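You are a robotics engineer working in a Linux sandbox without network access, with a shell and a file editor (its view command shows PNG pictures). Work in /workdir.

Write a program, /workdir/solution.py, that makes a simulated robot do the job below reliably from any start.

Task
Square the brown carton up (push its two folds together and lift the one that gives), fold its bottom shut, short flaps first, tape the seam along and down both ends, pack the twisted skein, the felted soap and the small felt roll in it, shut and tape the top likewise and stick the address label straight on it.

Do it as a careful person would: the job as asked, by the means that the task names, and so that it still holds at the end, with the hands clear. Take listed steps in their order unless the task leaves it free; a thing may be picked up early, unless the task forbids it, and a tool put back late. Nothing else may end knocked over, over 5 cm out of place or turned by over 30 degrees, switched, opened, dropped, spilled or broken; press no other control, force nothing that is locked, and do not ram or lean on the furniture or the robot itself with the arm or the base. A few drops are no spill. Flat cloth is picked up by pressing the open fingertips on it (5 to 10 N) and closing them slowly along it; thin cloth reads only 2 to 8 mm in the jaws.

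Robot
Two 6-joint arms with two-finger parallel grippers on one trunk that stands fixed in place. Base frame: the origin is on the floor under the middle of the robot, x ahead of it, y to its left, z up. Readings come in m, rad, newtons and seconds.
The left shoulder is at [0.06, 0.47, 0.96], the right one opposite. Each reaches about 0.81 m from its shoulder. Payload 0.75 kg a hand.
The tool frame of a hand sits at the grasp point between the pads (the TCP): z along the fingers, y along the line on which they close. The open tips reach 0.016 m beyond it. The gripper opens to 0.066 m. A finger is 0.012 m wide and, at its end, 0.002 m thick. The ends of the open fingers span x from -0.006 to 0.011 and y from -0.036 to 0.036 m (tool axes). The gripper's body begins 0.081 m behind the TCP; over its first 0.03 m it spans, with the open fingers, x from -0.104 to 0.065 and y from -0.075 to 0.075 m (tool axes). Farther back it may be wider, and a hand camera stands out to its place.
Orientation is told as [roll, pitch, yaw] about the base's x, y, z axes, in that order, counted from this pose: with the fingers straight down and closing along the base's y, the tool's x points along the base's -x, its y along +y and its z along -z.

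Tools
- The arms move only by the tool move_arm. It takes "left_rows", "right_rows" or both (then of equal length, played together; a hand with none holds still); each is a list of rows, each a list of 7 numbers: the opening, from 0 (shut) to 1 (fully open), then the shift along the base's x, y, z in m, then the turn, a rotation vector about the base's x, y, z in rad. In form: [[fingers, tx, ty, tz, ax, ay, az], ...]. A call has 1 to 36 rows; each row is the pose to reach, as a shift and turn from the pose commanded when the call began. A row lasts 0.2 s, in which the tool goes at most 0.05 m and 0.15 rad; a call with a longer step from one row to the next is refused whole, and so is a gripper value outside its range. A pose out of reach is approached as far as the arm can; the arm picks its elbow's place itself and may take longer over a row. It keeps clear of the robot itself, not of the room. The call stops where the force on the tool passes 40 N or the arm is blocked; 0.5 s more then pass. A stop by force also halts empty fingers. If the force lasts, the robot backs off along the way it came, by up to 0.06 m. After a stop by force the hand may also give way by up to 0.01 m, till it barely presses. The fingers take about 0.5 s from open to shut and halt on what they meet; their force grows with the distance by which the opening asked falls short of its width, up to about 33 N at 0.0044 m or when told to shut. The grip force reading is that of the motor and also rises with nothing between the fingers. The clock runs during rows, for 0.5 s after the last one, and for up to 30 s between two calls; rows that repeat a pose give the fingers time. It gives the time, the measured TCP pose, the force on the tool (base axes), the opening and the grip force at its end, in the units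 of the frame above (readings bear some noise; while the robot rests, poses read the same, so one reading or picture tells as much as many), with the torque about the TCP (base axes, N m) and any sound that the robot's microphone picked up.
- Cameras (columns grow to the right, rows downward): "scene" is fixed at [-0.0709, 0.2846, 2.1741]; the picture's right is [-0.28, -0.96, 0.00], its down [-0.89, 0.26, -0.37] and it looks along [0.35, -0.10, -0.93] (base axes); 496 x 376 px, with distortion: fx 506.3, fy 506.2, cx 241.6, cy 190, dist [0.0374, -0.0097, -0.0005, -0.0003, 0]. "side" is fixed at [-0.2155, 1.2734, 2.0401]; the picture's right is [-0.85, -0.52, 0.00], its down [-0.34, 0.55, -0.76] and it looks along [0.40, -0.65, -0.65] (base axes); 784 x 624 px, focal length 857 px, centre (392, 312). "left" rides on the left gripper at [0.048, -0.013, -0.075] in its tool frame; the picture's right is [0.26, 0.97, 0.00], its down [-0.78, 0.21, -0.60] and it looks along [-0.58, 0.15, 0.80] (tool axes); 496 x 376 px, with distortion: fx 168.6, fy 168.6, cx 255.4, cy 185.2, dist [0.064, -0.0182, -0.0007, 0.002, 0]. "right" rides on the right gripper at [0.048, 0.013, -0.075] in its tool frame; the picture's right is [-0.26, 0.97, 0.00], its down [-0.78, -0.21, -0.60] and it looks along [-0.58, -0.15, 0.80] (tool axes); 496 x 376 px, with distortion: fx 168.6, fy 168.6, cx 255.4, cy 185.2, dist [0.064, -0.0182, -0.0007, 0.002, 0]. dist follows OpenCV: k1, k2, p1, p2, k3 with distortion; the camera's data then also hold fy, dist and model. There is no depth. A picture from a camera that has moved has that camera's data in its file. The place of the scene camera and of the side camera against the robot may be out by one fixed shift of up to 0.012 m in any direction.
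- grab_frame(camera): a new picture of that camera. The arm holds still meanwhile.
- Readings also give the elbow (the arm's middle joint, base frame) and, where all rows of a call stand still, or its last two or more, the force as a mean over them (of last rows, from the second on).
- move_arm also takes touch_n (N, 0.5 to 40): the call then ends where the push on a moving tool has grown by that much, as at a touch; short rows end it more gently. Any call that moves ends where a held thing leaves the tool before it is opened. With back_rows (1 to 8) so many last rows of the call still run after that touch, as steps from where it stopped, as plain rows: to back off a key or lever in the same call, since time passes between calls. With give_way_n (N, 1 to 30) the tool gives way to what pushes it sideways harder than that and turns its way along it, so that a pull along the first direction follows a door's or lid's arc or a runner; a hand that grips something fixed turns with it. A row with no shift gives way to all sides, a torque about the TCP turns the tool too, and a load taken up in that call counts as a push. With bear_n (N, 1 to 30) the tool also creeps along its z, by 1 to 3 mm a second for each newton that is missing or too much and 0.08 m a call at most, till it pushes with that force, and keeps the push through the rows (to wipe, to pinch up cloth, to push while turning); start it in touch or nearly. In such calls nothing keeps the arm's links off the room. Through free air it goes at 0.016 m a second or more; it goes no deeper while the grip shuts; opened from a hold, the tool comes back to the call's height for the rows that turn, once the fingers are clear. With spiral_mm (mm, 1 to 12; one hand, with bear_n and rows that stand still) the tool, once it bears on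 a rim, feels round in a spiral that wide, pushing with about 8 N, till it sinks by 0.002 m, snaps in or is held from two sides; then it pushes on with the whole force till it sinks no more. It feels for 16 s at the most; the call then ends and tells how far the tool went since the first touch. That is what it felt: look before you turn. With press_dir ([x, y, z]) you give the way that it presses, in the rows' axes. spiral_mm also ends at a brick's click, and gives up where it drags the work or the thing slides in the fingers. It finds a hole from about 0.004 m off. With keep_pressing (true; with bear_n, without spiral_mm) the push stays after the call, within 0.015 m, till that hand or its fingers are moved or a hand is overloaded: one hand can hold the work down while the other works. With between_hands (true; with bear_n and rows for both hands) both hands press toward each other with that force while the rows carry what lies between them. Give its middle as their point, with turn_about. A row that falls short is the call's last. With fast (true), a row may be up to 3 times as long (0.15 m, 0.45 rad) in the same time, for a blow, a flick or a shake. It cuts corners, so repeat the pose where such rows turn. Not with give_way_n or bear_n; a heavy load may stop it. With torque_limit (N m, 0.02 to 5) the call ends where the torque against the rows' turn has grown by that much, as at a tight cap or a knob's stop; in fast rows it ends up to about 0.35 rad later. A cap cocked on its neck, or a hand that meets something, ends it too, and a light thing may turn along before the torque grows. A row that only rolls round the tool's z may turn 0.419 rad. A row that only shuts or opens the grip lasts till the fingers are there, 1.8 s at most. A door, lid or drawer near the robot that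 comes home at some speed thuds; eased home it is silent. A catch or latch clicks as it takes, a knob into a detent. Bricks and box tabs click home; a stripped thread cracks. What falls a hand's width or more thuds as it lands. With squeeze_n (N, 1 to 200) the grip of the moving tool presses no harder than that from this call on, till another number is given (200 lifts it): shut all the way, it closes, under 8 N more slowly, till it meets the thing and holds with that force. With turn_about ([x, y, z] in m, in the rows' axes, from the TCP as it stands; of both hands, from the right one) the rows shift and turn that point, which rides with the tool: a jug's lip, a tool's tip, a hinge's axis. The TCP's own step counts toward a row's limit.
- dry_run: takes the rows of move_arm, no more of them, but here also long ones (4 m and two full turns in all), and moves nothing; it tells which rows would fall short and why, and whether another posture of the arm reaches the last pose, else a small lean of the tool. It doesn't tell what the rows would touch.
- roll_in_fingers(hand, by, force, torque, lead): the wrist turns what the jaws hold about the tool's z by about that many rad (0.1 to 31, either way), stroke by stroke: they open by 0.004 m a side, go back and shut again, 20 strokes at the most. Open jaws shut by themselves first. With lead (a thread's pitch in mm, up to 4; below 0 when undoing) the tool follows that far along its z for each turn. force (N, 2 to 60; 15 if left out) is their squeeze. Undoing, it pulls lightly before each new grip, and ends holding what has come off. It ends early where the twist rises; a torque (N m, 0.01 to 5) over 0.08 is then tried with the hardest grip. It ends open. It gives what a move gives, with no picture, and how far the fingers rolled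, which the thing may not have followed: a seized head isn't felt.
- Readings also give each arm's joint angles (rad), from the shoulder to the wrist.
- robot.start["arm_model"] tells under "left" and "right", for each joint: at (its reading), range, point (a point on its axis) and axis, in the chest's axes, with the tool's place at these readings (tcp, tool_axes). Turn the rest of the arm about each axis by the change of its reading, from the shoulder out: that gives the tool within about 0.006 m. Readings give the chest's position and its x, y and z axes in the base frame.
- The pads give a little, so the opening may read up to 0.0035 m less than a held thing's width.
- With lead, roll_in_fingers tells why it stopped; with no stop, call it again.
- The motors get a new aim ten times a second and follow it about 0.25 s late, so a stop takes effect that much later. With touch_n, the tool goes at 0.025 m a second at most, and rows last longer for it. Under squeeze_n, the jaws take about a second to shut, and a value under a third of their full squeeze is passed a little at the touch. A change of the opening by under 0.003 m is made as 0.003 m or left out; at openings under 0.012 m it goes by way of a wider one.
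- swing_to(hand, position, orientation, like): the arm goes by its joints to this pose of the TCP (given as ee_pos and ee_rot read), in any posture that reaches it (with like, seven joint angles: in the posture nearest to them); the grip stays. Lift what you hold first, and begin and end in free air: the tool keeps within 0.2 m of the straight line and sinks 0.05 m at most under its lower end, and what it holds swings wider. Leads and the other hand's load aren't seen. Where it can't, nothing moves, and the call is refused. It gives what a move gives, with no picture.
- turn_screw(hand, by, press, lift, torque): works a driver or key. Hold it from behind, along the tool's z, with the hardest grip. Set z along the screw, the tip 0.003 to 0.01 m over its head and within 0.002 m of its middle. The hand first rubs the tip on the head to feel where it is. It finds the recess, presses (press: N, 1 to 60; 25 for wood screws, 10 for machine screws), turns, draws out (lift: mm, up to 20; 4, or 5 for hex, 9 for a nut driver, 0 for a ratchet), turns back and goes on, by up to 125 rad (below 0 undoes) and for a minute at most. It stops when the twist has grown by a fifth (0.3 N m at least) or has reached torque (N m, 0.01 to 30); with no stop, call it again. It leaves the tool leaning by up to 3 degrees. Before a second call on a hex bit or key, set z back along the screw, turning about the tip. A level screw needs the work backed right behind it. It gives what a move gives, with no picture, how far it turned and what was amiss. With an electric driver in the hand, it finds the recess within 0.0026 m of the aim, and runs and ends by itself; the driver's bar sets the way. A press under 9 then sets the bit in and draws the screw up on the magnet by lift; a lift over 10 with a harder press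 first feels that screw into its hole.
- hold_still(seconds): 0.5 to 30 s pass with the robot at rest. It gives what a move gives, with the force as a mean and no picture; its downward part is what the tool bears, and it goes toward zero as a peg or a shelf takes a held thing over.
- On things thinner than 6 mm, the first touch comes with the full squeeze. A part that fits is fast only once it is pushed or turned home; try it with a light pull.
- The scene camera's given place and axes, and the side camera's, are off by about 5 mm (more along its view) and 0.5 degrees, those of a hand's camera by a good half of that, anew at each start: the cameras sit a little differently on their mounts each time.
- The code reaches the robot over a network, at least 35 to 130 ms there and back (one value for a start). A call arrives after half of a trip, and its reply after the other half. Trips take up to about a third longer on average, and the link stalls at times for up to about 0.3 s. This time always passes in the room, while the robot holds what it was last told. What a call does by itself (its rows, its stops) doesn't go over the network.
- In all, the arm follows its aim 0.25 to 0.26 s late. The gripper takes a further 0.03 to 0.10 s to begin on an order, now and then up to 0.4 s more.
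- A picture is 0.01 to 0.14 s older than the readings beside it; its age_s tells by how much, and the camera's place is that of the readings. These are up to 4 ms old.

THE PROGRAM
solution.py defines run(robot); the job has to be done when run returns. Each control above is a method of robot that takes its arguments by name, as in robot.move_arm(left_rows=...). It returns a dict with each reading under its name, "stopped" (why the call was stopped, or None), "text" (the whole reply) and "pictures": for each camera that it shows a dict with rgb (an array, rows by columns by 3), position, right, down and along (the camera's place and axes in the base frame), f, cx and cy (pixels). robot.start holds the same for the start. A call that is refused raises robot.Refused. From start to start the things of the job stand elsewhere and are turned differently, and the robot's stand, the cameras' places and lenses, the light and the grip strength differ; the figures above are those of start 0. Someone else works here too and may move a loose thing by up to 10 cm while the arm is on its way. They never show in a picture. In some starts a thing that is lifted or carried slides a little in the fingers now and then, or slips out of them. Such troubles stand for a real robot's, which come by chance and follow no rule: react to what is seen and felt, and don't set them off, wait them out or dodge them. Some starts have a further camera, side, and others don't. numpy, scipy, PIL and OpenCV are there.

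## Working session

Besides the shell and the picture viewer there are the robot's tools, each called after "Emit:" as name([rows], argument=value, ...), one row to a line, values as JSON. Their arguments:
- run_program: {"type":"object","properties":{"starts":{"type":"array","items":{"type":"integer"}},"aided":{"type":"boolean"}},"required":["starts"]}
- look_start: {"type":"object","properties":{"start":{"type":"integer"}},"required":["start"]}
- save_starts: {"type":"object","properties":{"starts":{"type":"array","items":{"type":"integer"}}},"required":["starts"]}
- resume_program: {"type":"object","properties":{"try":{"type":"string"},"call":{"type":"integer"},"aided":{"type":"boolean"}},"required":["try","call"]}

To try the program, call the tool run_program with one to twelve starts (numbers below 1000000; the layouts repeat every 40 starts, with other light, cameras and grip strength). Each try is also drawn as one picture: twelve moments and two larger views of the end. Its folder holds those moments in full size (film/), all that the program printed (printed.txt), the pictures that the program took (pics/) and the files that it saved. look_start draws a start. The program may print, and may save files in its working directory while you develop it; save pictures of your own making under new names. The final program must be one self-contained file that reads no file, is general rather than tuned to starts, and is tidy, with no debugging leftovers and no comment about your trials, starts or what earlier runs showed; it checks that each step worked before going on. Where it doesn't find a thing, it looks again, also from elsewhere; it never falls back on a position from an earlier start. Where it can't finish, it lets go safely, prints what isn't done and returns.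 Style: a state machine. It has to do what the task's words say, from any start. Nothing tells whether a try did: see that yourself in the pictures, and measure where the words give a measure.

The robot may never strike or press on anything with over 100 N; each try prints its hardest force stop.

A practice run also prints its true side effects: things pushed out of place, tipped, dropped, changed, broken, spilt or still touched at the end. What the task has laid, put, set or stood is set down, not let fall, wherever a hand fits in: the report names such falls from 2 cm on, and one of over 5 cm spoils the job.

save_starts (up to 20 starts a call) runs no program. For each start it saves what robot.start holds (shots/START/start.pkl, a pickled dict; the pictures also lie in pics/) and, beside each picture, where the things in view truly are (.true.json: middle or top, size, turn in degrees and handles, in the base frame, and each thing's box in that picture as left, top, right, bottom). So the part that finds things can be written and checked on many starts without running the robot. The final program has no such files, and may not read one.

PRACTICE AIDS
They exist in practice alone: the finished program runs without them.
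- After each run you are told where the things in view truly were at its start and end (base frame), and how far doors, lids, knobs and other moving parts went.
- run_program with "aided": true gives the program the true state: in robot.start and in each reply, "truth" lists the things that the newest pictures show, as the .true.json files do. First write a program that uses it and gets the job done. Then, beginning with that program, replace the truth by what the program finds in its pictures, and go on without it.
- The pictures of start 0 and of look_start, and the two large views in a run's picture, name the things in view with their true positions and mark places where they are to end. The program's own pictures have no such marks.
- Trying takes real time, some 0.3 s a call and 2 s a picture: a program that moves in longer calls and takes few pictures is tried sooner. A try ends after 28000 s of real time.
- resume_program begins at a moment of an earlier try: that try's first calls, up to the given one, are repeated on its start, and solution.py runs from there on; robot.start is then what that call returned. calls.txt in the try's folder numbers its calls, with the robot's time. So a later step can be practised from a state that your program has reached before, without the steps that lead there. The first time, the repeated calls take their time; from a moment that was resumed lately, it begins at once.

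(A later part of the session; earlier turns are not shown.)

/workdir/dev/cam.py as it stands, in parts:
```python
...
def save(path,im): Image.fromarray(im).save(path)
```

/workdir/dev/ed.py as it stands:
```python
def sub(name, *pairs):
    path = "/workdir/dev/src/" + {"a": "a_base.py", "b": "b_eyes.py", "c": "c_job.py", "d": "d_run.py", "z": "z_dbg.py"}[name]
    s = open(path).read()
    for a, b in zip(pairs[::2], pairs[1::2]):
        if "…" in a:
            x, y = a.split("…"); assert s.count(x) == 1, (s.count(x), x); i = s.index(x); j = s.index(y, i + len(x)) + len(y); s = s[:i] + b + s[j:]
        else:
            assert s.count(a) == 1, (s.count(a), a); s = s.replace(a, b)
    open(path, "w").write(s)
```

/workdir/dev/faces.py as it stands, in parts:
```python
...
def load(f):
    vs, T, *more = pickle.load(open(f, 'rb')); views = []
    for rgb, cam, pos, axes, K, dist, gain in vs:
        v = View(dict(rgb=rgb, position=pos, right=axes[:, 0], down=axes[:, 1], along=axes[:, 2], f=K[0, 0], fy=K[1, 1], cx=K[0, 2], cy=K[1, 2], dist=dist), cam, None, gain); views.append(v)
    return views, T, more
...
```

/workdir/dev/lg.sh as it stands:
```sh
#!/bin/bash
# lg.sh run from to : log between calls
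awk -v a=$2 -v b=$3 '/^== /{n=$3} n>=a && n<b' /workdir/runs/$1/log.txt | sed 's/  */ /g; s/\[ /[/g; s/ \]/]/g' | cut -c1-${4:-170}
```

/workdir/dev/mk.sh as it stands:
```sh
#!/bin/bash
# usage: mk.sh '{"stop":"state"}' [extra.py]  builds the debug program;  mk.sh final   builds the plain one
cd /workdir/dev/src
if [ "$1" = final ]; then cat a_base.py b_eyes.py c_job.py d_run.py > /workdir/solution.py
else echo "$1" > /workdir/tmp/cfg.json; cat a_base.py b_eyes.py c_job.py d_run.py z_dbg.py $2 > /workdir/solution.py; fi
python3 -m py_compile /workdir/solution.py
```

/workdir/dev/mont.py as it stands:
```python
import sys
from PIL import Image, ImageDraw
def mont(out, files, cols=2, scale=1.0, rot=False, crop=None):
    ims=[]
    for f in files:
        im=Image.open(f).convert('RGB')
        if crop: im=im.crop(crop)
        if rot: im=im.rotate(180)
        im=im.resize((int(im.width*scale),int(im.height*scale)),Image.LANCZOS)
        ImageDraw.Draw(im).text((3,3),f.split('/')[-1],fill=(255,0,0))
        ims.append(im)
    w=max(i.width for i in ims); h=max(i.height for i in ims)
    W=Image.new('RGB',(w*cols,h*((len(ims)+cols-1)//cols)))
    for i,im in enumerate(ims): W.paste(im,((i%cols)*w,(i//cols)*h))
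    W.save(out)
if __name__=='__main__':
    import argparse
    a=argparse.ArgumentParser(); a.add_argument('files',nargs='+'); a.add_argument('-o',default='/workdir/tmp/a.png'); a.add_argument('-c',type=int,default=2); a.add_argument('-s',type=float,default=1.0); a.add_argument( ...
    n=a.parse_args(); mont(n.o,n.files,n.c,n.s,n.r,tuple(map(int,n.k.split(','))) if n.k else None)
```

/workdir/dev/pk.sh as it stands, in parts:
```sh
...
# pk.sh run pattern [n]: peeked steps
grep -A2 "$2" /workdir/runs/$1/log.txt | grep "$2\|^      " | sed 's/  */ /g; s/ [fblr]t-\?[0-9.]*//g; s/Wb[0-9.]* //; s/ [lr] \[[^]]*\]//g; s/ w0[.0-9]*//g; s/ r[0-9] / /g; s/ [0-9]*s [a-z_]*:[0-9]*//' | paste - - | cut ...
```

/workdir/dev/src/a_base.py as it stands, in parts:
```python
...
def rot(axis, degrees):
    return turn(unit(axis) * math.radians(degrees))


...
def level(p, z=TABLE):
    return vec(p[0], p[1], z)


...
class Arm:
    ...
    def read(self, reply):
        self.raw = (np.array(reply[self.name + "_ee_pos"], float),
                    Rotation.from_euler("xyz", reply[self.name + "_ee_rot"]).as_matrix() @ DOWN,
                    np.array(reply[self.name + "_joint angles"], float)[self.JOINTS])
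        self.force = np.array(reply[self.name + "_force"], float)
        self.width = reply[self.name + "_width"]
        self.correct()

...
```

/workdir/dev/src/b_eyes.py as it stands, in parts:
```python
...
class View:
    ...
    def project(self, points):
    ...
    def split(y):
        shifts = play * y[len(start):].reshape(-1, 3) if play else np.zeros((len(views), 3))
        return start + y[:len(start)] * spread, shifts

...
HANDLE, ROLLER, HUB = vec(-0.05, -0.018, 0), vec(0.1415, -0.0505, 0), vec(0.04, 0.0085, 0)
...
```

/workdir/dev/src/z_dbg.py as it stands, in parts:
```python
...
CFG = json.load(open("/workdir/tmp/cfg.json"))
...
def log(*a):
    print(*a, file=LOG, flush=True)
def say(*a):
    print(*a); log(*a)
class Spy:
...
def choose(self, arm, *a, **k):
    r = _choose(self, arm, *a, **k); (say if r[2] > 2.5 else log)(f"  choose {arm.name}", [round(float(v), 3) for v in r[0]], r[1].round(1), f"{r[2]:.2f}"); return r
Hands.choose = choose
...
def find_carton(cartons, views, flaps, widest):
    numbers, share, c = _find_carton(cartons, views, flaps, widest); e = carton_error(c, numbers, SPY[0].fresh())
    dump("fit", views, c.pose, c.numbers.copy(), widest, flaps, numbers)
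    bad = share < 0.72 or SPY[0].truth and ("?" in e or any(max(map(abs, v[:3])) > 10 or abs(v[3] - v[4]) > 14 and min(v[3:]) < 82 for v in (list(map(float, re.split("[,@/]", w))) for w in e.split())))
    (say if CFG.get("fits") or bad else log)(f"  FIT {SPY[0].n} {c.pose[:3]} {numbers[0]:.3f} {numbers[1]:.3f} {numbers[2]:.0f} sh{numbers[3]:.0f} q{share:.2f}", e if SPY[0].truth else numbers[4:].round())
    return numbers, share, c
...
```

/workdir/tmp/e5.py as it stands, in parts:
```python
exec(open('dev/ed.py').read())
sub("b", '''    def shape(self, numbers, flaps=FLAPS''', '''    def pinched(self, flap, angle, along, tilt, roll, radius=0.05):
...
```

```bash
cd /workdir; dev/lg.sh 115_start13 202 292 150 | grep -v "travel\|^ fit\|spot\|held\|REACH" | sed 's/ w0.02[0-9]*//; s/roll_tape:1715//' | cut -c1-110 | paste -sd'|' | sed 's/| heard/ H/g' | tr '|' '\n'; ls runs/115_start13/pics | awk -F_ '$1>=190 && $1<=285' | grep png | tr '\n' ' '
```

```text
== tape 202
 choose right [] [0.7 0.5 0.8 0.3 0.9 -0.5] 0.67
 [205 361s ] r [0.585 -0.039 1.061] e[-1 1 1] r0 F[-4 -2 -4] T0.13 g29
 rips0
 [207 362s ] r [0.562 -0.019 1.049] e[-14 15 -7] r4 F[16 6 -2] T0.89 g29 H rip
 rips1
 [209 365s ] r [0.529 0.002 1.098] e[-17 18 -7] r6 F[17 7 -1] T0.56 g29 H rip
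 [211 370s ] r [0.447 0.039 1.117] e[-3 0 3] r1 F[5 9 4] T0.27 g29 H rip
 [213 371s ] r [0.424 0.05 1.11] e[-2 -2 -2] r2 F[4 7 4] T0.31 g29
 [215 373s ] r [0.415 0.058 1.115] e[4 -4 -2] r2 F[-4 -8 2] T0.54 g29 H rip
 rips3
 [217 376s ] r [0.349 0.098 1.111] e[5 -2 -2] r3 F[0 -7 2] T0.46 g29 H rip, rip
 [219 380s ] r [0.253 0.157 1.077] e[4 1 -7] r3 F[1 -11 0] T0.47 g29 H rip, rip, rip
 [221 384s ] r [0.176 0.201 1.039] e[0 3 -2] r2 F[-2 13 -3] T0.45 g29 H rip, rip
 rips7
 [223 387s ] r [0.2 0.188 1.017] e[14 -3 -5] r4 F[-4 9 -2] T0.87 g29 H rip
 [225 388s ] r [0.2 0.188 1.001] e[14 -3 3] r5 F[-3 4 -1] T0.84 g29
 rips1
 [226 392s tape:1754] r [0.206 0.17 1.162] e[2 4 -10] r1 F[0 4 -7] T0.31 g29
== right_gun 226
 choose right [0.04, -70.0] [0.4 0.1 1.6 1. 0.9 -0.8] 0.13 H snap
== tape 229
 choose right [] [0.7 0.5 0.8 0.3 0.8 -0.5] 0.61
 [232 405s ] r [0.588 -0.041 1.064] e[2 -1 2] r0 F[-3 -1 -3] T0.13 g29
 rips0
 [234 407s ] r [0.563 -0.019 1.052] e[-13 16 -7] r4 F[18 8 -1] T0.81 g29
 rips0
 [236 408s ] r [0.557 -0.016 1.059] e[-18 19 0] r6 F[-6 -7 -8] T1.06 g28 H rip
 rips1
 [238 411s ] r [0.527 0.002 1.098] e[-19 18 -9] r6 F[17 7 0] T0.69 g29 H rip
 [240 415s ] r [0.445 0.036 1.123] e[-3 -2 6] r1 F[6 9 5] T0.31 g29 H rip, rip
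 [242 417s ] r [0.427 0.044 1.12] e[3 -9 5] r3 F[6 6 7] T0.44 g29 H rip
 [244 418s ] r [0.411 0.054 1.124] e[2 -7 5] r1 F[-3 -5 -1] T0.25 g30 H rip
 rips5
 [246 421s ] r [0.351 0.097 1.12] e[7 -3 4] r4 F[0 -6 4] T0.55 g29 H rip, rip
 [248 426s ] r [0.253 0.151 1.082] e[7 -4 -4] r5 F[1 -10 1] T0.73 g29 H rip, rip
 [250 430s ] r [0.173 0.2 1.043] e[0 0 0] r2 F[-1 4 -1] T0.50 g29 H rip, rip
 rips6
 [252 432s ] r [0.204 0.19 1.023] e[19 -3 0] r5 F[-2 5 -2] T0.77 g29
 [254 434s ] r [0.204 0.187 1.003] e[19 -6 3] r5 F[-3 4 -1] T0.79 g29
 rips0
 [255 438s tape:1754] r [0.214 0.174 1.185] e[2 -3 0] r1 F[0 -15 -10] T0.23 g29 H snap
== right_gun 255
 choose right [0.04, -130.0] [1.3 -0.1 1.9 -1.2 0.5 0.7] 0.13
== tape 258
 choose right [] [0.7 0.4 1.1 0.6 0.5 -0.8] 0.60
 [261 451s ] r [0.583 -0.037 1.054] e[-2 2 2] r1 F[-8 -3 -4] T0.18 g29
 rips0
 [263 453s ] r [0.56 -0.016 1.041] e[-13 16 -7] r4 F[14 5 -4] T0.74 g29
 rips0
 [265 454s ] r [0.554 -0.013 1.054] e[-22 22 -8] r7 F[-3 -5 -7] T0.84 g29
 rips0
 [267 455s ] r [0.55 -0.013 1.063] e[-26 22 0] r8 F[-6 -7 -6] T0.91 g29 H rip
 rips1
 [269 458s ] r [0.519 0.004 1.104] e[-26 21 -7] r7 F[12 4 -6] T0.64 g29
 [271 462s ] r [0.444 0.034 1.126] e[-4 -5 7] r1 F[6 6 1] T0.24 g29
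 OFF 271  right q [0.91 0.25 1.53 0.62 0.03 -1.] aim [0.91 0.28 1.5 0.25 0.05 -0.63]
 [273 464s ] r [0.422 0.051 1.114] e[-6 -2 6] r4 F[0 1 10] T0.55 g29
 [275 466s ] r [0.413 0.06 1.123] e[0 -2 12] r4 F[1 -2 1] T0.44 g30
 OFF 275  right q [0.98 0.26 1.52 -0.39 0.02 -0.01] aim [1. 0.28 1.51 2.47 -0.07 -2.83]
 rips0
 [276 470s tape:1754] r [0.445 0.032 1.285] e[-4 -8 10] r3 F[-6 -9 -12] T0.12 g29
 OFF 276 tape:1754 right q [0.92 0.29 0.93 -0.02 0.58 0.05] aim [0.93 0.34 0.86 3.11 -0.66 -3.08] H snap
== right_gun 276
 choose right [0.04, -70.0] [0.5 0. 1.9 1.7 0.7 -1.5] 0.41
 FAR right hand row 27 (row 27: joint 4, 6 at its end (1 is at the shoulder); short by 0.009 m and 0.052 rad)
 TROUBLE right hand out of reach, approached as far as the arm can: row 27 (row 27: joint 4, 6 at its end (1 i
== recover 280
 [281 479s free_hands:1163] r [0.44 -0.402 1.433] e[-2 -8 -3] r3 F[-4 -1 -8] T0.43 g29
 [282 480s free_hands:1165] r [0.41 -0.405 1.431] e[-4 -6 -5] r3 F[5 1 0] T0.14 g29
 [283 481s settle:403] r [0.418 -0.399 1.43] e[4 0 -6] r1 F[-3 0 -9] T0.20 g28
 [284 482s settle:403] r [0.411 -0.4 1.44] e[-2 -1 4] r0 F[1 -1 -8] T0.21 g28
 choose right [] [0.7 0.6 1.4 -0.4 0.8 -2.4] 0.20
 [287 496s put_back:1148] r [0.548 -0.148 0.77] e[-1 1 9] r1 F[-3 -2 2] T0.27 g29
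 [288 498s jaws:392] r [0.548 -0.146 0.77] e[-1 3 9] r1 F[1 2 1] w0.0661
 [289 500s put_back:1151] r [0.545 -0.149 0.891] e[-5 0 2] r1 F[-1 0 -5] w0.0661
 [290 501s jaws:392] l [0.434 0.07 0.934] e[-6 -11 23] r2 F[-5 2 20] w0.0633
 [291 502s let_go:1445] l [0.454 0.102 0.957] e[1 -1 -4] r0 F[1 0 -5] w0.0661
 [292 504s free_hands:1165] l [0.424 0.132 1.076] e[3 0 -4] r0 F[0 -2 -5] w0.0661
190_right.png 193_right.png 195_right.png 197_right.png 199_right.png 201_right.png 204_right.png 206_right.png 208_right.png 215_right.png 217_right.png 219_right.png 221_right.png 223_right.png 227_right.png 229_right.png 231_right.png 233_right.png 235_right.png 237_right.png 240_right.png 242_right.png 244_right.png 246_right.png 248_right.png 250_right.png 252_right.png 256_right.png 258_right.png 260_right.png 262_right.png 264_right.png 266_right.png 268_right.png 271_right.png 273_right.png 275_right.png 277_right.png 279_right.png 281_right.png 283_right.png 
```

```bash
cd /workdir; P=runs/115_start13/pics; python3 dev/mont.py -r -s 0.9 -c 3 $P/197_right.png $P/199_right.png $P/201_right.png $P/204_right.png $P/227_right.png $P/229_right.png; grep -n "" runs/115_start13/calls.txt | sed -n '196,203p' | cut -c1-200
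```

```text
196:196 341.5 s move_arm
197:197 341.5 s grab_frame
198:198 343.0 s move_arm
199:199 347.2 s move_arm
200:200 347.2 s grab_frame
201:201 353.2 s move_arm
202:202 353.2 s grab_frame
203:203 357.0 s move_arm
```

View /workdir/tmp/a.png

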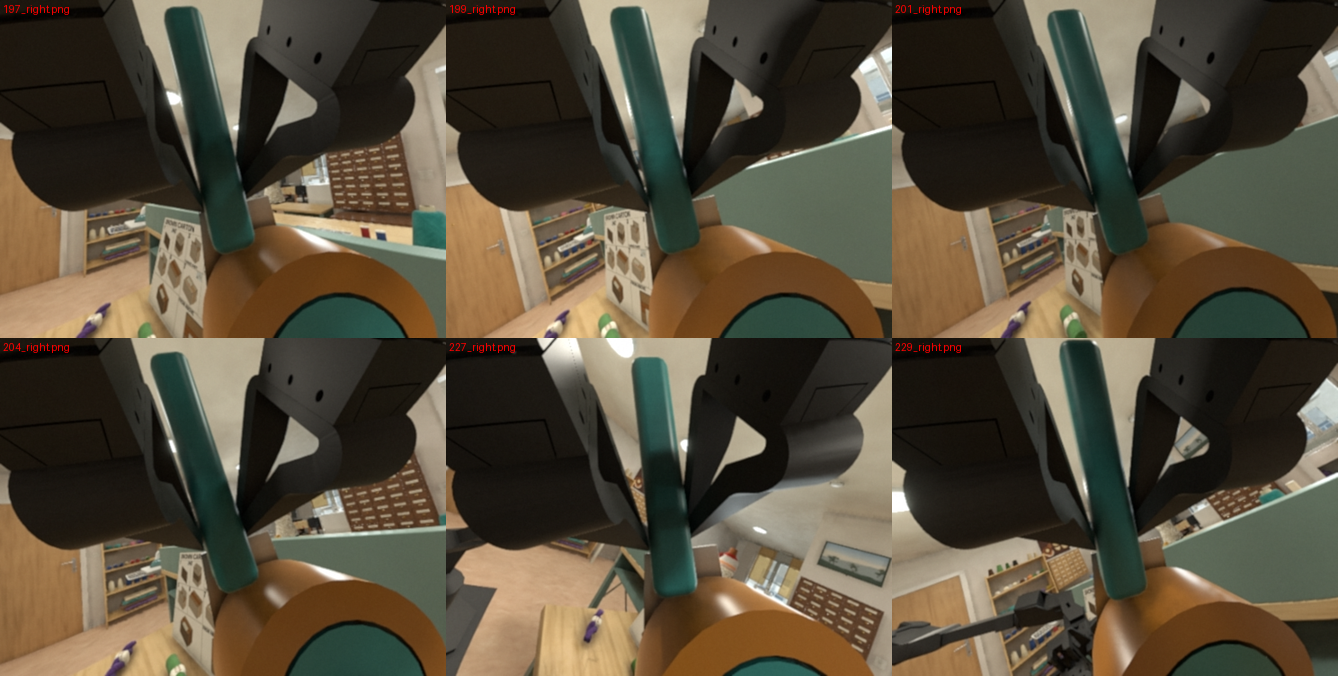

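```bash
cd /workdir; for s in 8 9 11 12 14; do echo "-- $s"; grep -B7 -A2 "tape:1754\]" runs/115_start$s/log.txt | grep -v held | sed 's/  */ /g; s/\[ /[/g; s/ w0.02[0-9]*//; s/roll_tape:1715//; s/ F\[[^]]*\]//; s/ r[0-9] / /' | cut -c1-90 | paste -sd'|' | sed 's/| heard/ H/g; s/| rips/ n/g' | tr '|' '\n' | grep -v "^--"; done; grep -h -A3 "^  tape" runs/115_start1[24]/log.txt | grep "^  tape"
```

```text
-- 8
 [181 311s ] r [0.201 0.131 1.016] e[8 1 0] T0.92 g33 H rip
 [183 313s ] r [0.199 0.129 0.993] e[7 -1 0] T1.20 g33 H rip n2
 [184 316s tape:1754] r [0.197 0.125 1.17 ] e[-1 -2 1] T0.31 g33 H snap
 [185 319s tape:1757] l [0.48 0.102 0.963] e[-1 2 -6] w0.0656
-- 9
 [222 402s ] r [0.14 0.123 1.02 ] e[8 0 2] T0.88 g34 H rip
 [224 404s ] r [0.14 0.122 0.995] e[8 -1 1] T1.12 g33 H rip n2
 [225 408s tape:1754] r [0.141 0.119 1.175] e[1 -1 2] T0.27 g33 H snap
 [226 410s tape:1757] l [0.426 0.114 0.966] e[1 0 -4] w0.0659
 [475 861s ] r [0.17 0.136 0.95 ] e[8 0 2] T0.90 g33 H rip
 [477 862s ] r [0.168 0.135 0.925] e[6 -2 1] T1.24 g34 H rip, snap, rip n3
 [478 866s tape:1754] r [0.169 0.133 1.095] e[1 0 -7] T0.30 g33 H snap
 [479 869s tape:1757] l [0.454 0.123 0.895] e[1 0 -5] w0.0659
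-- 11
 rips7
 [187 333s ] r [0.204 0.14 1.023] e[12 -3 1] T0.89 g33 H rip
 [189 334s ] r [0.204 0.139 0.999] e[12 -3 2] T0.84 g33 n1
 [190 339s tape:1754] r [0.208 0.132 1.181] e[0 -1 0] T0.27 g33 H snap
 [191 341s tape:1757] l [0.488 0.105 0.965] e[1 1 -5] w0.0659
-- 12
 [193 337s ] r [0.161 0.127 1.017] e[7 0 1] T0.93 g33 H rip
 [195 339s ] r [0.159 0.126 0.992] e[6 -1 0] T1.22 g34 H rip n2
 [196 343s tape:1754] r [0.16 0.125 1.17 ] e[1 1 1] T0.28 g33 H snap
 [197 345s tape:1757] l [0.445 0.113 0.964] e[2 0 -5] w0.0658
 [441 784s ] r [0.173 0.138 0.948] e[6 1 0] T0.91 g33 H rip
 [443 786s ] r [0.174 0.137 0.925] e[6 0 1] T1.17 g33 H rip, snap, rip n3
 [444 790s tape:1754] r [0.175 0.134 1.104] e[1 0 1] T0.29 g33 H snap
 [445 793s tape:1757] l [0.456 0.123 0.896] e[-1 1 -4] w0.0658
-- 14
 [226 405s ] r [0.15 0.182 1.021] e[11 1 2] T0.88 g32 H rip
 [228 406s ] r [0.151 0.18 0.997] e[11 -1 2] T1.15 g33 H rip n2
 [229 410s tape:1754] r [0.149 0.173 1.172] e[0 -2 1] T0.32 g33
 REACH tape:1754 right short 0.002 to [0.138 0.166 1.178] q [1.68 0.66 0.58 -0.95 1.18 0.1 H snap
 [501 914s ] r [0.168 0.184 0.947] e[9 0 0] T0.95 g33 H rip
 [503 915s ] r [0.172 0.183 0.923] e[12 -2 0] T1.19 g33 H rip, snap, rip n3
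 [504 920s tape:1754] r [0.173 0.178 1.099] e[0 -2 -2] T0.26 g33 H snap
 [505 922s tape:1757] l [0.449 0.173 0.896] e[-1 1 -6] w0.066
  tape [0.54 0.56 0.55 0.53 0.48 0.47 0.44 0.69 0.62 0.81 0.71]
  tape [0.57 0.54 0.56 0.54 0.49 0.46 0.6  0.49 0.44 0.67 0.6 ]
  tape [0.49 0.56 0.48 0.44 0.45 0.43 0.46 0.65 0.57 0.83 0.77]
  tape [0.62 0.63 0.46 0.41 0.41 0.4  0.33 0.48 0.43 0.61 0.63]
```

```bash
cd /workdir; grep -n "HANDLE, \|^HANDLE\|^ROLLER\|^HUB\|ROLLER, HUB" dev/src/b_eyes.py; sed -n '/^PARTS/,/^$/p' dev/src/b_eyes.py; sed -n '/^def gun_seat/,/^class Eyes/p' dev/src/b_eyes.py; sed -n '/def tape_shown/,/^$/p' dev/src/b_eyes.py; python3 dev/faces.py runs/115_start12/tape*.pkl runs/115_start11/tape*.pkl runs/115_start14/tape*.pkl  runs/115_start9/tape*.pkl
```

```text
413:HANDLE, ROLLER, HUB = vec(-0.05, -0.018, 0), vec(0.1415, -0.0505, 0), vec(0.04, 0.0085, 0)
PARTS = {"skein": [("purple", 0.018, (0, 0), (0.075, 0.018), 0.016, 0.018)],
         "roll": [("green", 0.019, (0, 0), (0.065, 0.019), 0.004, 0.018)],
         "soap": [("pink", 0.016, (0, 0), (0.041, 0.027), 0.018, 0.012)],
         "gun": [("teal", 0.054, (0.04, 0.0085), (0.037, 0.037), 0.037, 0), ("teal", 0.029, (-0.093, -0.018), (0.06, 0.012), 0.004, 0)],
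         "label": [("white", 0.075, (0, 0), (0.057, 0.038), 0, 0)]}

def gun_seat(tilt, roll=0.0, yaw=0.0, *slid):
    """The tape gun's origin and axes in the frame of the tool that holds it."""
    axes = lean(0, tilt, 180).T @ turn(np.radians([roll, 0, yaw]))
    return -axes @ (HANDLE + (slid or NONE)), axes


def find_held_gun(view, p, R):
    """The tape gun's seat in the tool at p, R, and how well it shows."""
    lines = [(HUB + 0.024 * Z + r * heading(a - 4), HUB + 0.024 * Z + r * heading(a + 4), 1) for r in (0.037, 0.054) for a in range(0, 360, 8)]
    lines += [(vec(-0.11, v, 0.013), vec(-0.021, v, 0.013), 14) for v in (-0.0285, -0.0075)]
    shape = outline(lines + [(vec(-0.017, -0.025, 0.013), vec(-0.017, -0.011, 0.013), 6)])
    view.robot[:] = 0
    x, share = max((refine(lambda x: moved(moved(shape, *gun_seat(*x)), p, R), (tilt, 0, 0, 0, 0, 0), (8, 3, 3, 0.01, 0.003, 0.005),
                           [view], (0.01, 0.006, 0.004, 0.002, 0.0015)) for tilt in range(15, 56, 10)), key=lambda fit: fit[1])
    return gun_seat(*x), share


def matches(views):
    """Pairs of bearings to the same features: numbers of the two views and the bearing in each."""
    sift, matcher, features, rows = cv2.SIFT_create(nfeatures=1200, contrastThreshold=0.02), cv2.BFMatcher(), [], []
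    for view in views:
        grey = cv2.resize(cv2.cvtColor(view.rgb, cv2.COLOR_RGB2GRAY), None, fx=2, fy=2, interpolation=cv2.INTER_CUBIC)
        spots, codes = sift.detectAndCompute(grey, cv2.resize(1 - view.robot, None, fx=2, fy=2))
        features.append((view.bearings(np.array([s.pt for s in spots]) / 2 - 0.25), codes) if len(spots) > 10 else None)
    for i, j in itertools.combinations(range(len(views)), 2):
        if features[i] is None or features[j] is None:
            continue
        pairs = [a for a, b in matcher.knnMatch(features[i][1], features[j][1], k=2) if a.distance < 0.7 * b.distance]
        a, b = features[i][0][[m.queryIdx for m in pairs]], features[j][0][[m.trainIdx for m in pairs]]
        good = np.abs(np.cross(a @ views[i].axes.T, b @ views[j].axes.T) @ unit(views[j].position - views[i].position)) < 0.12
        if good.sum() >= 8:
            rows += [(i, j, *x, *y) for x, y in zip(a[good], b[good])][::1 + good.sum() // 50]
    return np.array(rows)


class Eyes:
    def tape_shown(self, views):
        """Along the seam, then on the end walls: how much more orange the middle is than the card beside it."""
        end, axes = LONG / 2 + 0.004, rot(Z, self.yaw)
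        spots = [(vec(x, 0, 0), Z) for x in np.linspace(-0.09, 0.09, 7)] + [(vec(k * end, 0, -z), k * X) for k in (1, -1) for z in (0.016, 0.03)]
```

View /workdir/tmp/a.png

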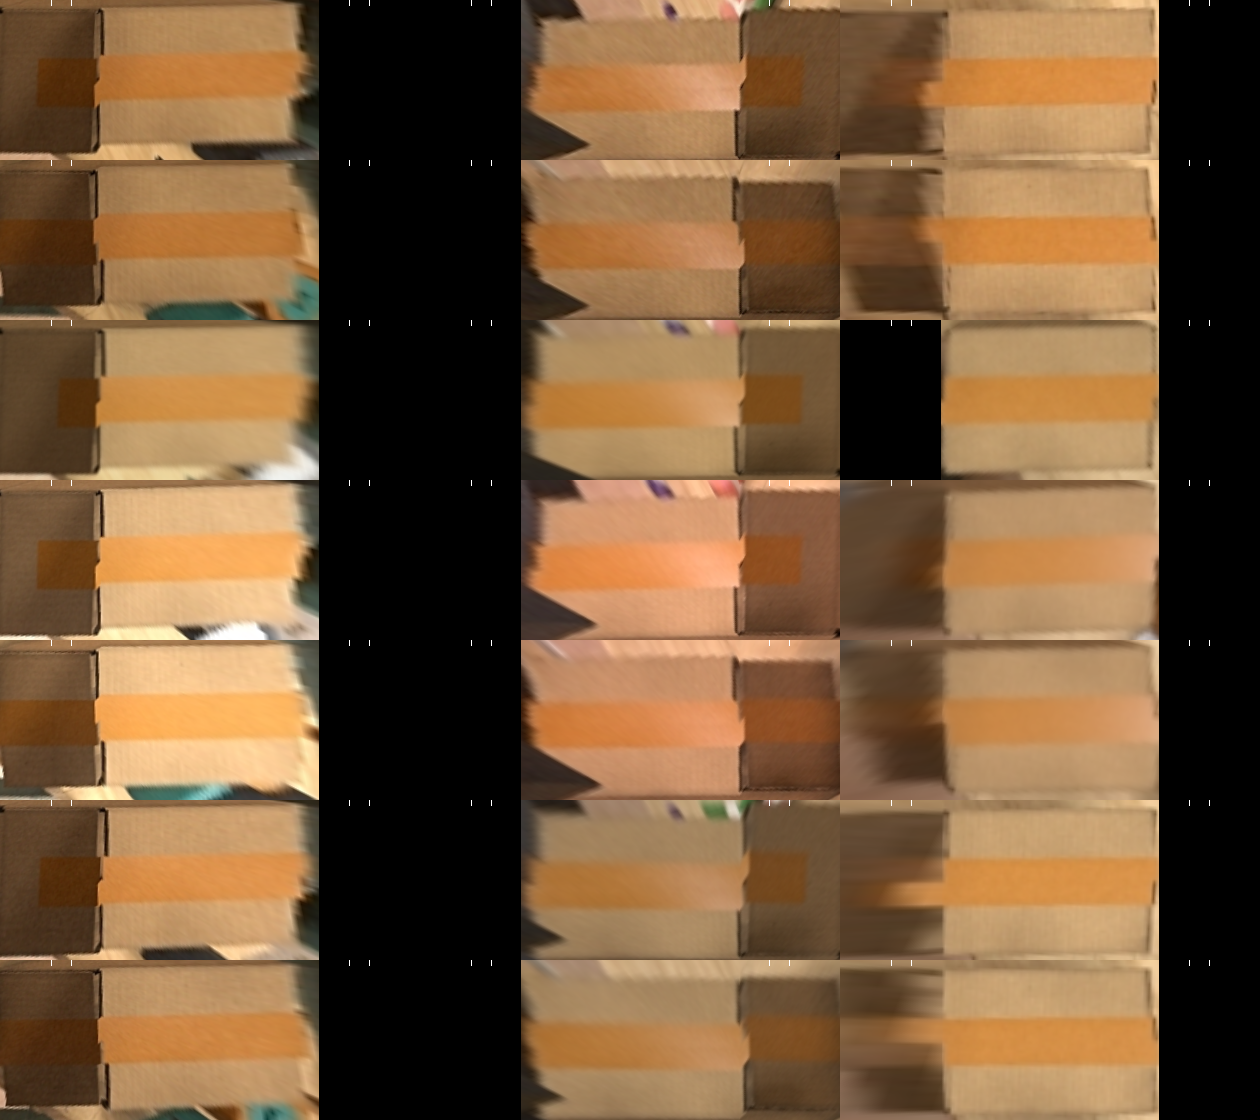

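```bash
cd /workdir; sed -n '/^class View/,/def shows/p' dev/src/b_eyes.py | grep "def \|\"\"\""; cat dev/faces.py; ls runs/115_start13/spot*
```

```text
    """One picture, with the place of its camera."""
    def __init__(self, picture, camera, arm=None, gain=1.0):
    def place(self, mount):
        """Correct the camera's place for its mount (turn, shift) and for the offsets of the arm that bears it."""
    def project(self, points):
    def bearings(self, pixels):
        """Directions in the camera's own axes."""
    def on_plane(self, pixels, z):
    def at(image, pixels, outside=0):
    def clear(self, pixels):
    def mask(self, colour):
        """Which pixels have this colour; dark print counts as part of white paper."""
    def shows(self, colour, points):
"""usage: faces.py dump.pkl ... : rectified far wall, top, near wall per view"""
exec(open('/workdir/dev/off.py').read())
def load(f):
    vs, T, *more = pickle.load(open(f, 'rb')); views = []
    for rgb, cam, pos, axes, K, dist, gain in vs:
        v = View(dict(rgb=rgb, position=pos, right=axes[:, 0], down=axes[:, 1], along=axes[:, 2], f=K[0, 0], fy=K[1, 1], cx=K[0, 2], cy=K[1, 2], dist=dist), cam, None, gain); views.append(v)
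    return views, T, more
def unfolded(c, v):
    s = np.arange(-0.21, 0.21, 0.001); y = np.arange(-0.08, 0.08, 0.001)
    P = np.stack(np.broadcast_arrays(np.clip(s, -0.109, 0.109)[None], -y[:, None], -np.maximum(np.abs(s) - 0.109, 0)[None]), -1) @ rot(Z, c.yaw).T + c.top
    px = v.project(P).astype(np.float32); im = cv2.remap(v.rgb, px[..., 0], px[..., 1], cv2.INTER_LINEAR)
    loc = (v.position - c.top) @ rot(Z, c.yaw)
    if loc[0] < 0.115: im[:, s > 0.109] = 0
    if loc[0] > -0.115: im[:, s < -0.109] = 0
    for t in (-0.159, -0.139, 0.139, 0.159): im[:6, np.abs(s - t) < 0.0006] = 255
    return im
if __name__ == "__main__":
    rows = []
    for f in sys.argv[1:]:
        views, T, more = load(f); c = Carton(more[0], 0, 0, 0); c.numbers = more[-1]
        rows.append(np.hstack([unfolded(c, v) for v in views]))
    Image.fromarray(np.vstack(rows)).save('/workdir/tmp/a.png')
runs/115_start13/spot162.pkl
```

```bash
cd /workdir; cat > tmp/g.py <<'E'
exec(open('/workdir/dev/faces.py').read().split('if __name__')[0])
rows=[]
for f in sys.argv[1:]:
    views,T,more=load(f); p=more[-1]; v=views[0]
    xs=np.arange(-0.02,0.2,0.0004); ys=np.arange(0.08,-0.09,-0.0004)
    ims=[]
    for z in (0.054,):
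        P=np.stack(np.broadcast_arrays(xs[None],ys[:,None],z),-1)@rot(Z,p[2]).T+level(p)
        px=v.project(P).astype(np.float32); im=cv2.remap(v.rgb,px[...,0],px[...,1],cv2.INTER_CUBIC)
        im=np.clip(255*(im/255.)**0.6,0,255).astype(np.uint8)
        for x in np.arange(0,0.2,0.02):
            for y in np.arange(-0.08,0.08,0.02):
                cv2.circle(im,(int((x+0.02)/0.0004),int((0.08-y)/0.0004)),1,(255,0,0),-1)
        cv2.circle(im,(int((ROLLER[0]+0.02)/0.0004),int((0.08-ROLLER[1])/0.0004)),30,(0,255,0),1)
        ims.append(im)
    print((v.position-level(p))@rot(Z,p[2]))
    rows.append(np.hstack(ims))
Image.fromarray(np.hstack(rows)).save('/workdir/tmp/a.png')
E
python3 tmp/g.py runs/115_start13/spot162.pkl $(ls runs/115_start12/spot16*.pkl)
```

```text
[-0.1 -0.   0.2]
[-0.1 -0.   0.2]
```

View /workdir/tmp/a.png

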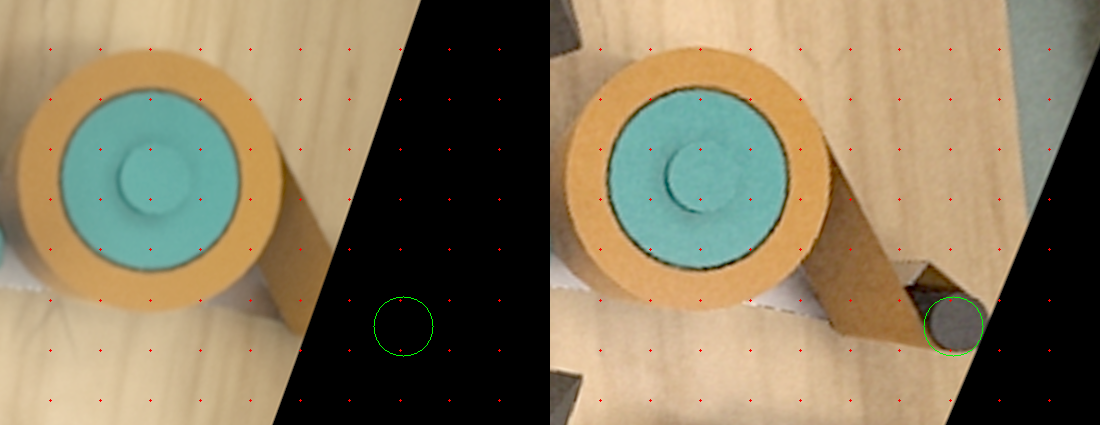

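```bash
cd /workdir; python3 - <<'E'
exec(open('dev/ed.py').read())
sub("z", '''def say(*a):
    print(*a); log(*a)''', '''SAID = collections.Counter()
def say(*a):
    kind = str(a[0]).split()[0]; SAID[kind] += 1
    if SAID[kind] <= CFG.get("lines", 3) or kind == "File": print(*a)
    log(*a)''')
sub("z", 'max(map(abs, v[:3])) > 10', 'max(map(abs, v[:3])) > 14')
sub("z", 'r[2] > 2.5', 'r[2] > 3.5')
E
dev/mk.sh '{"stop":"tape","nth":2,"peek":["roll_tape","tape"],"cams":["scene"]}'
```

```text
(no output)
```

Emit:
resume_program(try="115_start13", call=171, aided=true)

```text
start 13: the program ran to its end; ended at 361 s after 68 calls; force stops 0; side effects: order back bottom is still touched; order gun is still touched; picture: runs/116_start13/film.png
truly, at the start (base frame, m): brown carton middle [0.443, 0.173, 0.742], turned -70.0 degrees; twisted skein middle [0.484, 0.596, 0.758], turned 59.0 degrees; brown carton inside top [0.401, 0.158, 0.813], turned -70.0 degrees; felted soap middle [0.47, 0.378, 0.756], turned 27.0 degrees; small felt roll middle [0.594, 0.383, 0.759], turned -94.0 degrees; address label middle [0.596, -0.326, 0.815], turned -115.0 degrees; brown carton back bottom flap middle [0.411, 0.012, 0.751], turned to 0.0 degrees (shut 90.0, open 0.0); brown carton front bottom flap middle [0.362, 0.143, 0.742], turned to 0.0 degrees (shut 90.0, open 0.0); brown carton left bottom flap middle [0.353, 0.177, 0.748], turned to 0.0 degrees (shut 90.0, open 0.0); brown carton back wall middle [0.492, 0.042, 0.751], turned to 178.0 degrees (shut 90.0, open 0.0); brown carton left wall middle [0.431, 0.206, 0.748], turned to 2.0 degrees (shut 90.0, open 0.0); brown carton back top flap middle [0.573, 0.072, 0.751], turned to 0.0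 degrees (shut 90.0, open 0.0); brown carton front top flap middle [0.524, 0.203, 0.742], turned to 0.0 degrees (shut 90.0, open 0.0); brown carton left top flap middle [0.508, 0.235, 0.748], turned to 0.0 degrees (shut 90.0, open 0.0); teal tape gun middle [0.591, -0.128, 0.769], turned 9.0 degrees; leaflet middle [0.716, 0.388, 0.887], turned -86.0 degrees
truly, at the end (base frame, m): brown carton middle [0.37, -0.012, 0.861], turned -29.0 degrees; twisted skein middle [0.484, 0.596, 0.758], turned 59.0 degrees; brown carton inside top [0.404, 0.05, 0.906], turned -29.0 degrees; felted soap middle [0.47, 0.378, 0.756], turned 27.0 degrees; small felt roll middle [0.594, 0.383, 0.759], turned -94.0 degrees; address label middle [0.596, -0.326, 0.815], turned -115.0 degrees; brown carton back bottom flap middle [0.428, 0.078, 0.912], turned to 90.5 degrees (shut 90.0, open 0.0); brown carton back wall middle [0.445, 0.11, 0.861], turned to 92.8 degrees (shut 90.0, open 0.0); brown carton right bottom flap middle [0.471, 0.015, 0.9], turned to 103.1 degrees (shut 90.0, open 0.0); teal tape gun middle [0.466, -0.126, 1.068], turned 100.0 degrees; brown carton front bottom flap middle [0.387, 0.019, 0.911], turned to 90.3 degrees (shut 90.0, open 0.0); brown carton left bottom flap middle [0.344, 0.082, 0.907], turned to 91.3 degrees (shut 90.0, open 0.0); brown carton left wall middle [0.314, 0.101, 0.861], turned to 87.2 degrees (shut 90.0, open 0.0); brown carton back top flap middle [0.445, 0.11, 0.775], turned to 1.0 degrees (shut 90.0, open 0.0); brown carton front top flap middle [0.373, -0.007, 0.775], turned to 9.9 degrees (shut 90.0, open 0.0); brown carton left top flap middle [0.314, 0.102, 0.779], turned to -0.8 degrees (shut 90.0, open 0.0)
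truly, parts that move: brown carton back bottom flap turns from 90 (shut) to 0 (open) degrees: 0 at the start, -16.6 to 90.7 on the way, 90.5 at the end; brown carton front bottom flap turns from 90 (shut) to 0 (open) degrees: 0 at the start, -14 to 90.7 on the way, 90.3 at the end; brown carton left bottom flap turns from 90 (shut) to 0 (open) degrees: 0 at the start, -2.1 to 104.5 on the way, 91.3 at the end; brown carton back wall turns from 90 (shut) to 0 (open) degrees: 178 at the start, 45 to 178 on the way, 92.8 at the end; brown carton left wall turns from 90 (shut) to 0 (open) degrees: 2 at the start, 2 to 135 on the way, 87.2 at the end; brown carton back top flap turns from 90 (shut) to 0 (open) degrees: 0 at the start, -0.8 to 2.1 on the way, 1 at the end; brown carton front top flap turns from 90 (shut) to 0 (open) degrees: 0 at the start, 0 to 21.5 on the way, 9.9 at the end; brown carton left top flap turns from 90 (shut) to 0 (open) degrees: 0 at the start, -2.8 to 0 on the way, -0.8 at the end
resumed 115_start13/state171.key tape 0.002
  REACH tape:1754 right short 0.013 to [0.194 0.161 1.178] q [ 1.59  0.67  0.58 -0.92  1.15  0.14]
tape@171 right_gun@211 tape@214 -> tape
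```

```bash
cd /workdir; grep -A2 "roll_tape:\|tape:" runs/116_start13/log.txt | grep "tape:\|^      \|heard" | sed 's/  */ /g; s/ [fblr][tb]-\?[0-9.]*//g; s/W[b0-9.]* //g; s/ [lr] \[[^]]*\]//g; s/ w0[.0-9]*//g; s/ [0-9]*s [a-z_]*:[0-9]*//; s/\[ /[/g; s/\. / /g; s/ F\[[^]]*\]//' | paste -sd' ' | sed 's/ \[\([0-9]*\)\]/\n\1/g' | cut -c1-190
```

```text
174 e[4 1 -6] r1 T0.22 g29  c [0.369, -0.014, 0.86] -29 t90 ROLLER [150 -2 32.] psi -98 err [-1 3 1.] axis -1.2 0.5 
175 e[-1 1 6] r1 T0.17 g29  c [0.369, -0.014, 0.86] -29 t90 ROLLER [144 0 -33.] psi -83 err [-0 2 1.] axis -1.0 -0.8 
177 e[-14 12 -1] r5 T0.84 g29  heard rip  c [0.369, -0.014, 0.86] -29 t90 ROLLER [124 -4 -47.] psi -86 err [-8 9 6.] axis 2.4 0.8 
179 e[-15 15 -6] r5 T0.85 g29  heard rip  c [0.369, -0.014, 0.86] -29 t90 ROLLER [124 -2 -32.] psi -89 err [-10 7 4.] axis 2.9 0.6 
180 e[-17 15 -5] r5 T0.57 g28  heard rip  c [0.369, -0.014, 0.86] -29 t90 ROLLER [123 -0 -8.] psi -97 err [-10 7 3.] axis 3.0 0.7 
182 e[-37 28 4] r4 T0.32 g29  heard rip  c [0.369, -0.014, 0.86] -29 t90 ROLLER [56 7 10.] psi -96 err [14 -7 3.] axis 3.2 -0.9 
183 e[-18 14 -1] r2 T0.28 g29  c [0.369, -0.014, 0.86] -29 t90 ROLLER [75 4 11.] psi -106 err [14 -7 5.] axis 1.2 -0.6 
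184 e[-3 0 3] r1 T0.26 g29  heard rip  c [0.369, -0.014, 0.86] -29 t90 ROLLER [79 2 10.] psi -111 err [13 -8 6.] axis -0.4 -1.1 
186 e[-1 -5 -2] r2 T0.33 g29  c [0.369, -0.014, 0.86] -29 t90 ROLLER [76 -9 10.] psi -117 err [0 4 2.] axis -1.0 1.4 
188 e[4 -4 -1] r2 T0.38 g29  heard rip  c [0.369, -0.014, 0.86] -29 t90 ROLLER [43 -5 10.] psi -111 err [1 3 2.] axis -1.2 1.2 
189 e[1 0 -1] r0  c [0.37, -0.011, 0.861] -29 t90 ROLLER [44 -7 10.] psi -112 err [-2 4 2.] axis -0.9 1.0 
190 e[2 1 3] r1  c [0.37, -0.011, 0.861] -29 t90 ROLLER [44 -7 10.] psi -112 err [-2 4 2.] axis -0.9 1.0 
195 e[6 0 -1] r3 T0.34 g29  heard rip  c [0.37, -0.012, 0.861] -29 t90 ROLLER [18 -1 10.] psi -113 err [0 3 2.] axis -0.7 0.9 
196 e[6 -1 -2] r3 T0.37 g29  heard rip  c [0.37, -0.012, 0.861] -29 t90 ROLLER [-10 -2 11.] psi -118 err [-2 4 1.] axis -0.7 1.3 
198 e[6 0 -5] r4 T0.43 g29  heard rip, rip  c [0.37, -0.012, 0.861] -29 t90 ROLLER [-39 -2 11.] psi -129 err [-3 4 1.] axis -0.5 1.6 
199 e[4 0 -7] r3 T0.36 g29  heard rip  c [0.37, -0.012, 0.861] -29 t90 ROLLER [-64 -2 9.] psi -138 err [-3 3 1.] axis -0.9 1.8 
201 e[4 0 -8] r3 T0.45 g29  heard rip, rip  c [0.37, -0.012, 0.861] -29 t90 ROLLER [-89 0 11.] psi -149 err [-4 3 -1.] axis -0.6 1.9 
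202 e[1 2 -5] r2 T0.40 g28  c [0.37, -0.012, 0.861] -29 t90 ROLLER [-135 2 -7.] psi -146 err [-1 1 4.] axis -1.7 0.6 
203 e[-1 3 -2] r2 T0.45 g29  c [0.37, -0.012, 0.861] -29 t90 ROLLER [-134 1 -13.] psi -146 err [-1 2 4.] axis -1.8 0.4 
205 e[0 3 -10] r2 T0.43 g29  c [0.37, -0.012, 0.861] -29 t90 ROLLER [-122 -1 -18.] psi -147 err [-1 4 2.] axis -2.2 0.9 
206 e[13 0 -8] r3 T0.73 g29  c [0.37, -0.012, 0.861] -29 t90 ROLLER [-118 0 -28.] psi -142 err [7 0 11.] axis -3.8 0.2 
207 e[14 -1 3] r4 T0.81 g29  c [0.37, -0.012, 0.861] -29 t90 ROLLER [-118 4 -38.] psi -141 err [5 -1 10.] axis -3.8 -0.9 
209 e[14 -5 3] r5 T1.03 g28  c [0.37, -0.012, 0.861] -29 t90 ROLLER [-119 -9 -64.] psi -140 err [11 6 11.] axis -6.9 0.4 
210 e[-3 1 -8] r1 T0.26 g29  c [0.37, -0.012, 0.861] -29 t90 ROLLER [-163 -11 -57.] psi -124 err [14 5 9.] axis -4.2 2.9 
211 e[2 2 -9] r1 T0.28 g29  REACH tape:1754 right short 0.013 to [0.194 0.161 1.178] q [1.59 0.67 0.58 -0.92 1.15 0.14]  c [0.37, -0.012, 0.861] -29 t90 ROLLER [-154 -20 72.] psi -125 err [1
```

```bash
cd /workdir; cat dev/off.py; cat dev/sim.py | head -80; cat tmp/s1.py | head -30
```

```text
import sys, pickle, time, glob
sys.path.insert(0, '/workdir/dev')
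exec(open('/workdir/dev/src/a_base.py').read()); exec(open('/workdir/dev/src/b_eyes.py').read())
import lay
from PIL import Image
np.set_printoptions(precision=1, suppress=True, linewidth=200)
class Fake:
    def __init__(self, start): self.start = start
def survey(s):
    start, log = pickle.load(open(f'/workdir/runs/060_start{s}/survey.pkl', 'rb'))
    h = Hands(Fake(start)); e = Eyes(h); views = []
    for cam, r in log:
        a = {'left': h.L, 'right': h.R}.get(cam)
        if a:
            a.read(start); p0, R0, _ = a.raw; c0 = start['pictures'][cam]; c = r['pictures'][cam]
            A = lambda c: np.column_stack([c[k] for k in ("right", "down", "along")])
            R = Rotation.from_matrix(A(c) @ A(c0).T @ R0).as_matrix(); p = c['position'] - R @ R0.T @ (c0['position'] - p0)
            a.raw = p, R, max(a.postures(p, R)[0], key=lambda q: q[4])
        views.append(View(r['pictures'][cam], cam, {'left': h.L, 'right': h.R}.get(cam)))
    truth = {t['name']: t for _, r in log for t in r['truth']}
    return h, e, views, {**lay.things(s), **truth}
def calibrated(s):
    h, e, views, T = survey(s)
    h.L.offset, h.L.shift, h.R.offset, h.R.shift, e.mounts = pickle.load(open(f'/workdir/tmp/cal{s}.pkl', 'rb'))
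    for v in views: v.place(e.mounts[v.camera])
    e.balance(views, (*T['brown carton']['centre'][:2], T['brown carton']['yaw']))
    return h, e, views, T
"""Kinematic stand-in for the robot: follows commands exactly, no pictures."""
exec(open('/workdir/dev/off.py').read()); exec(open('/workdir/dev/src/c_job.py').read())
np.set_printoptions(precision=2)
OUT = []
def _go(self, ways, step=0.03, swing=0.11, **k):
    ways = {arm: [way] if isinstance(way, tuple) else list(way) for arm, way in ways.items()}
    rows = self.fill(ways, {arm: (*arm.aim, arm.grip, arm.push) for arm in ways}, step, swing)
    who = sys._getframe(1).f_code.co_name; miss = {a: 0 for a in ways}; hit = 0; sing = {a: 9 for a in ways}; room = 0
    for i in range(len(next(iter(rows.values())))):
        for arm in ways:
            p, A, arm.grip, arm.push = rows[arm][i]; miss[arm] = max(miss[arm], arm.ik(p, A)[1]); arm.row(p, A, 5); arm.p, arm.R = arm.aim; arm.q = arm.aim_q; sing[arm] = min(sing[arm], abs(arm.q[4]))
            room = max(room, overlap(arm.balls(*arm.aim), self.solid['table'] + self.solid['stand']), overlap(arm.balls(*arm.aim, 0), self.solid['stand']))
        hit = max(hit, overlap(self.L.balls(*self.L.aim), self.R.blocks()))
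    for arm in ways:
        if miss[arm] > 0.004: OUT.append(f"!{who} {arm.name[0]} short {miss[arm]:.3f}")
        if sing[arm] < 0.15: OUT.append(f'!{who} {arm.name[0]} sing {sing[arm]:.2f}')
    if room > 0: OUT.append(f'!{who} room {room:.3f}')
    if hit > 0.004: OUT.append(f"!{who} hands {hit:.3f}")
Hands.go = _go
_choose = Hands.choose
def choose(self, arm, *a, **k):
    r = _choose(self, arm, *a, **k); OUT.append(f"{arm.name[0]}{[round(float(v), 3) if abs(v) < 1 and v else int(v) for v in r[0]]}{r[2]:.1f}".replace(" ", "")); return r
Hands.choose = choose
WIDTH = [0.003]
_jaws = Hands.jaws
def jaws(self, arms, grip, push=None):
    _jaws(self, arms, grip, push)
    for a in arms: a.width = max(grip * JAWS, WIDTH[0])
Hands.jaws = jaws
def watch(self, *arms, **k):
    if arms: self.hands.travel({arm: self.lookout(arm, self.carton.middle) for arm in arms})
    self.solid["carton"] = self.carton.blocks()
Job.watch = watch
Job.locate = lambda *a, **k: True
Job.stands_still = lambda *a, **k: True
NAMES = dict(skein='twisted skein', roll='small felt roll', soap='felted soap', gun='teal tape gun', label='address label')
def make(s):
    job = Job(Fake(pickle.load(open(f'/workdir/shots/{s}/start.pkl', 'rb')))); T = lay.things(s)
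    job.front = T['leaflet']['centre'][0] - 0.385 if 'leaflet' in T else 0.3
    job.solid["back"] = [between((job.front + 0.35, -0.02, 0), (1, 0.7, 1.04)), between((job.front + 0.49, -1, 0), (1, 1, 1.1))]
    for k, n in NAMES.items():
        if n in T: job.note(k, vec(*T[n]['centre'][:2], T[n]['yaw'] + 90 * (k == 'label')))
        else: job.solid[k] = []
    OUT.clear(); JOB[0] = job; return job

def flip(self, arm, q):
    arm.aim, arm.aim_q = arm.pose(q), q; arm.p, arm.R = arm.aim; OUT.append("flip" + arm.name[0])
Hands.flip = flip
TILT = [0]; JOB = [None]
def find_held_gun(*a):
    return (gun_seat(TILT[0]) if TILT[0] else JOB[0].seat), 1
Eyes.look = lambda *a: None
_rt = Job.roll_tape
def rt(self, st):
    _rt(self, st); self.hands.heard = "snap"; return 9
Job.roll_tape = rt
exec(open('/workdir/dev/sim.py').read())
n = 0
for s in range(40):
  for pose in ("bottom up", "upright"):
    job = make(s)
    if 'gun' not in job.places: continue
    job.carton = Carton(pose, 0, 0, 0); job.carton = Carton(pose, *job.taping_berth()); job.carton.flaps[:] = 90
    job.watch(job.L, job.R); job.hands.travel({job.L: tip_at(job.carton.top - 0.07 * heading(job.carton.yaw), lean(job.carton.yaw, 35))}); WIDTH[0] = 0.022; OUT.clear()
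    job.take_gun(); TILT[0] = 56; job.right_gun(); TILT[0] = min(range(20, 46, 5), key=lambda t: job.seat_cost(gun_seat(t))); job.right_gun(); job.tape(); job.put_gun()
    if any('!' in o or 'flip' in o for o in OUT) or s == 0:
        n += 1
        if n < 14: print(s, pose[0], job.carton.numbers[:2], job.places['gun'], *[o for o in OUT if o[0] != 'l'][:7])
print(n)
```

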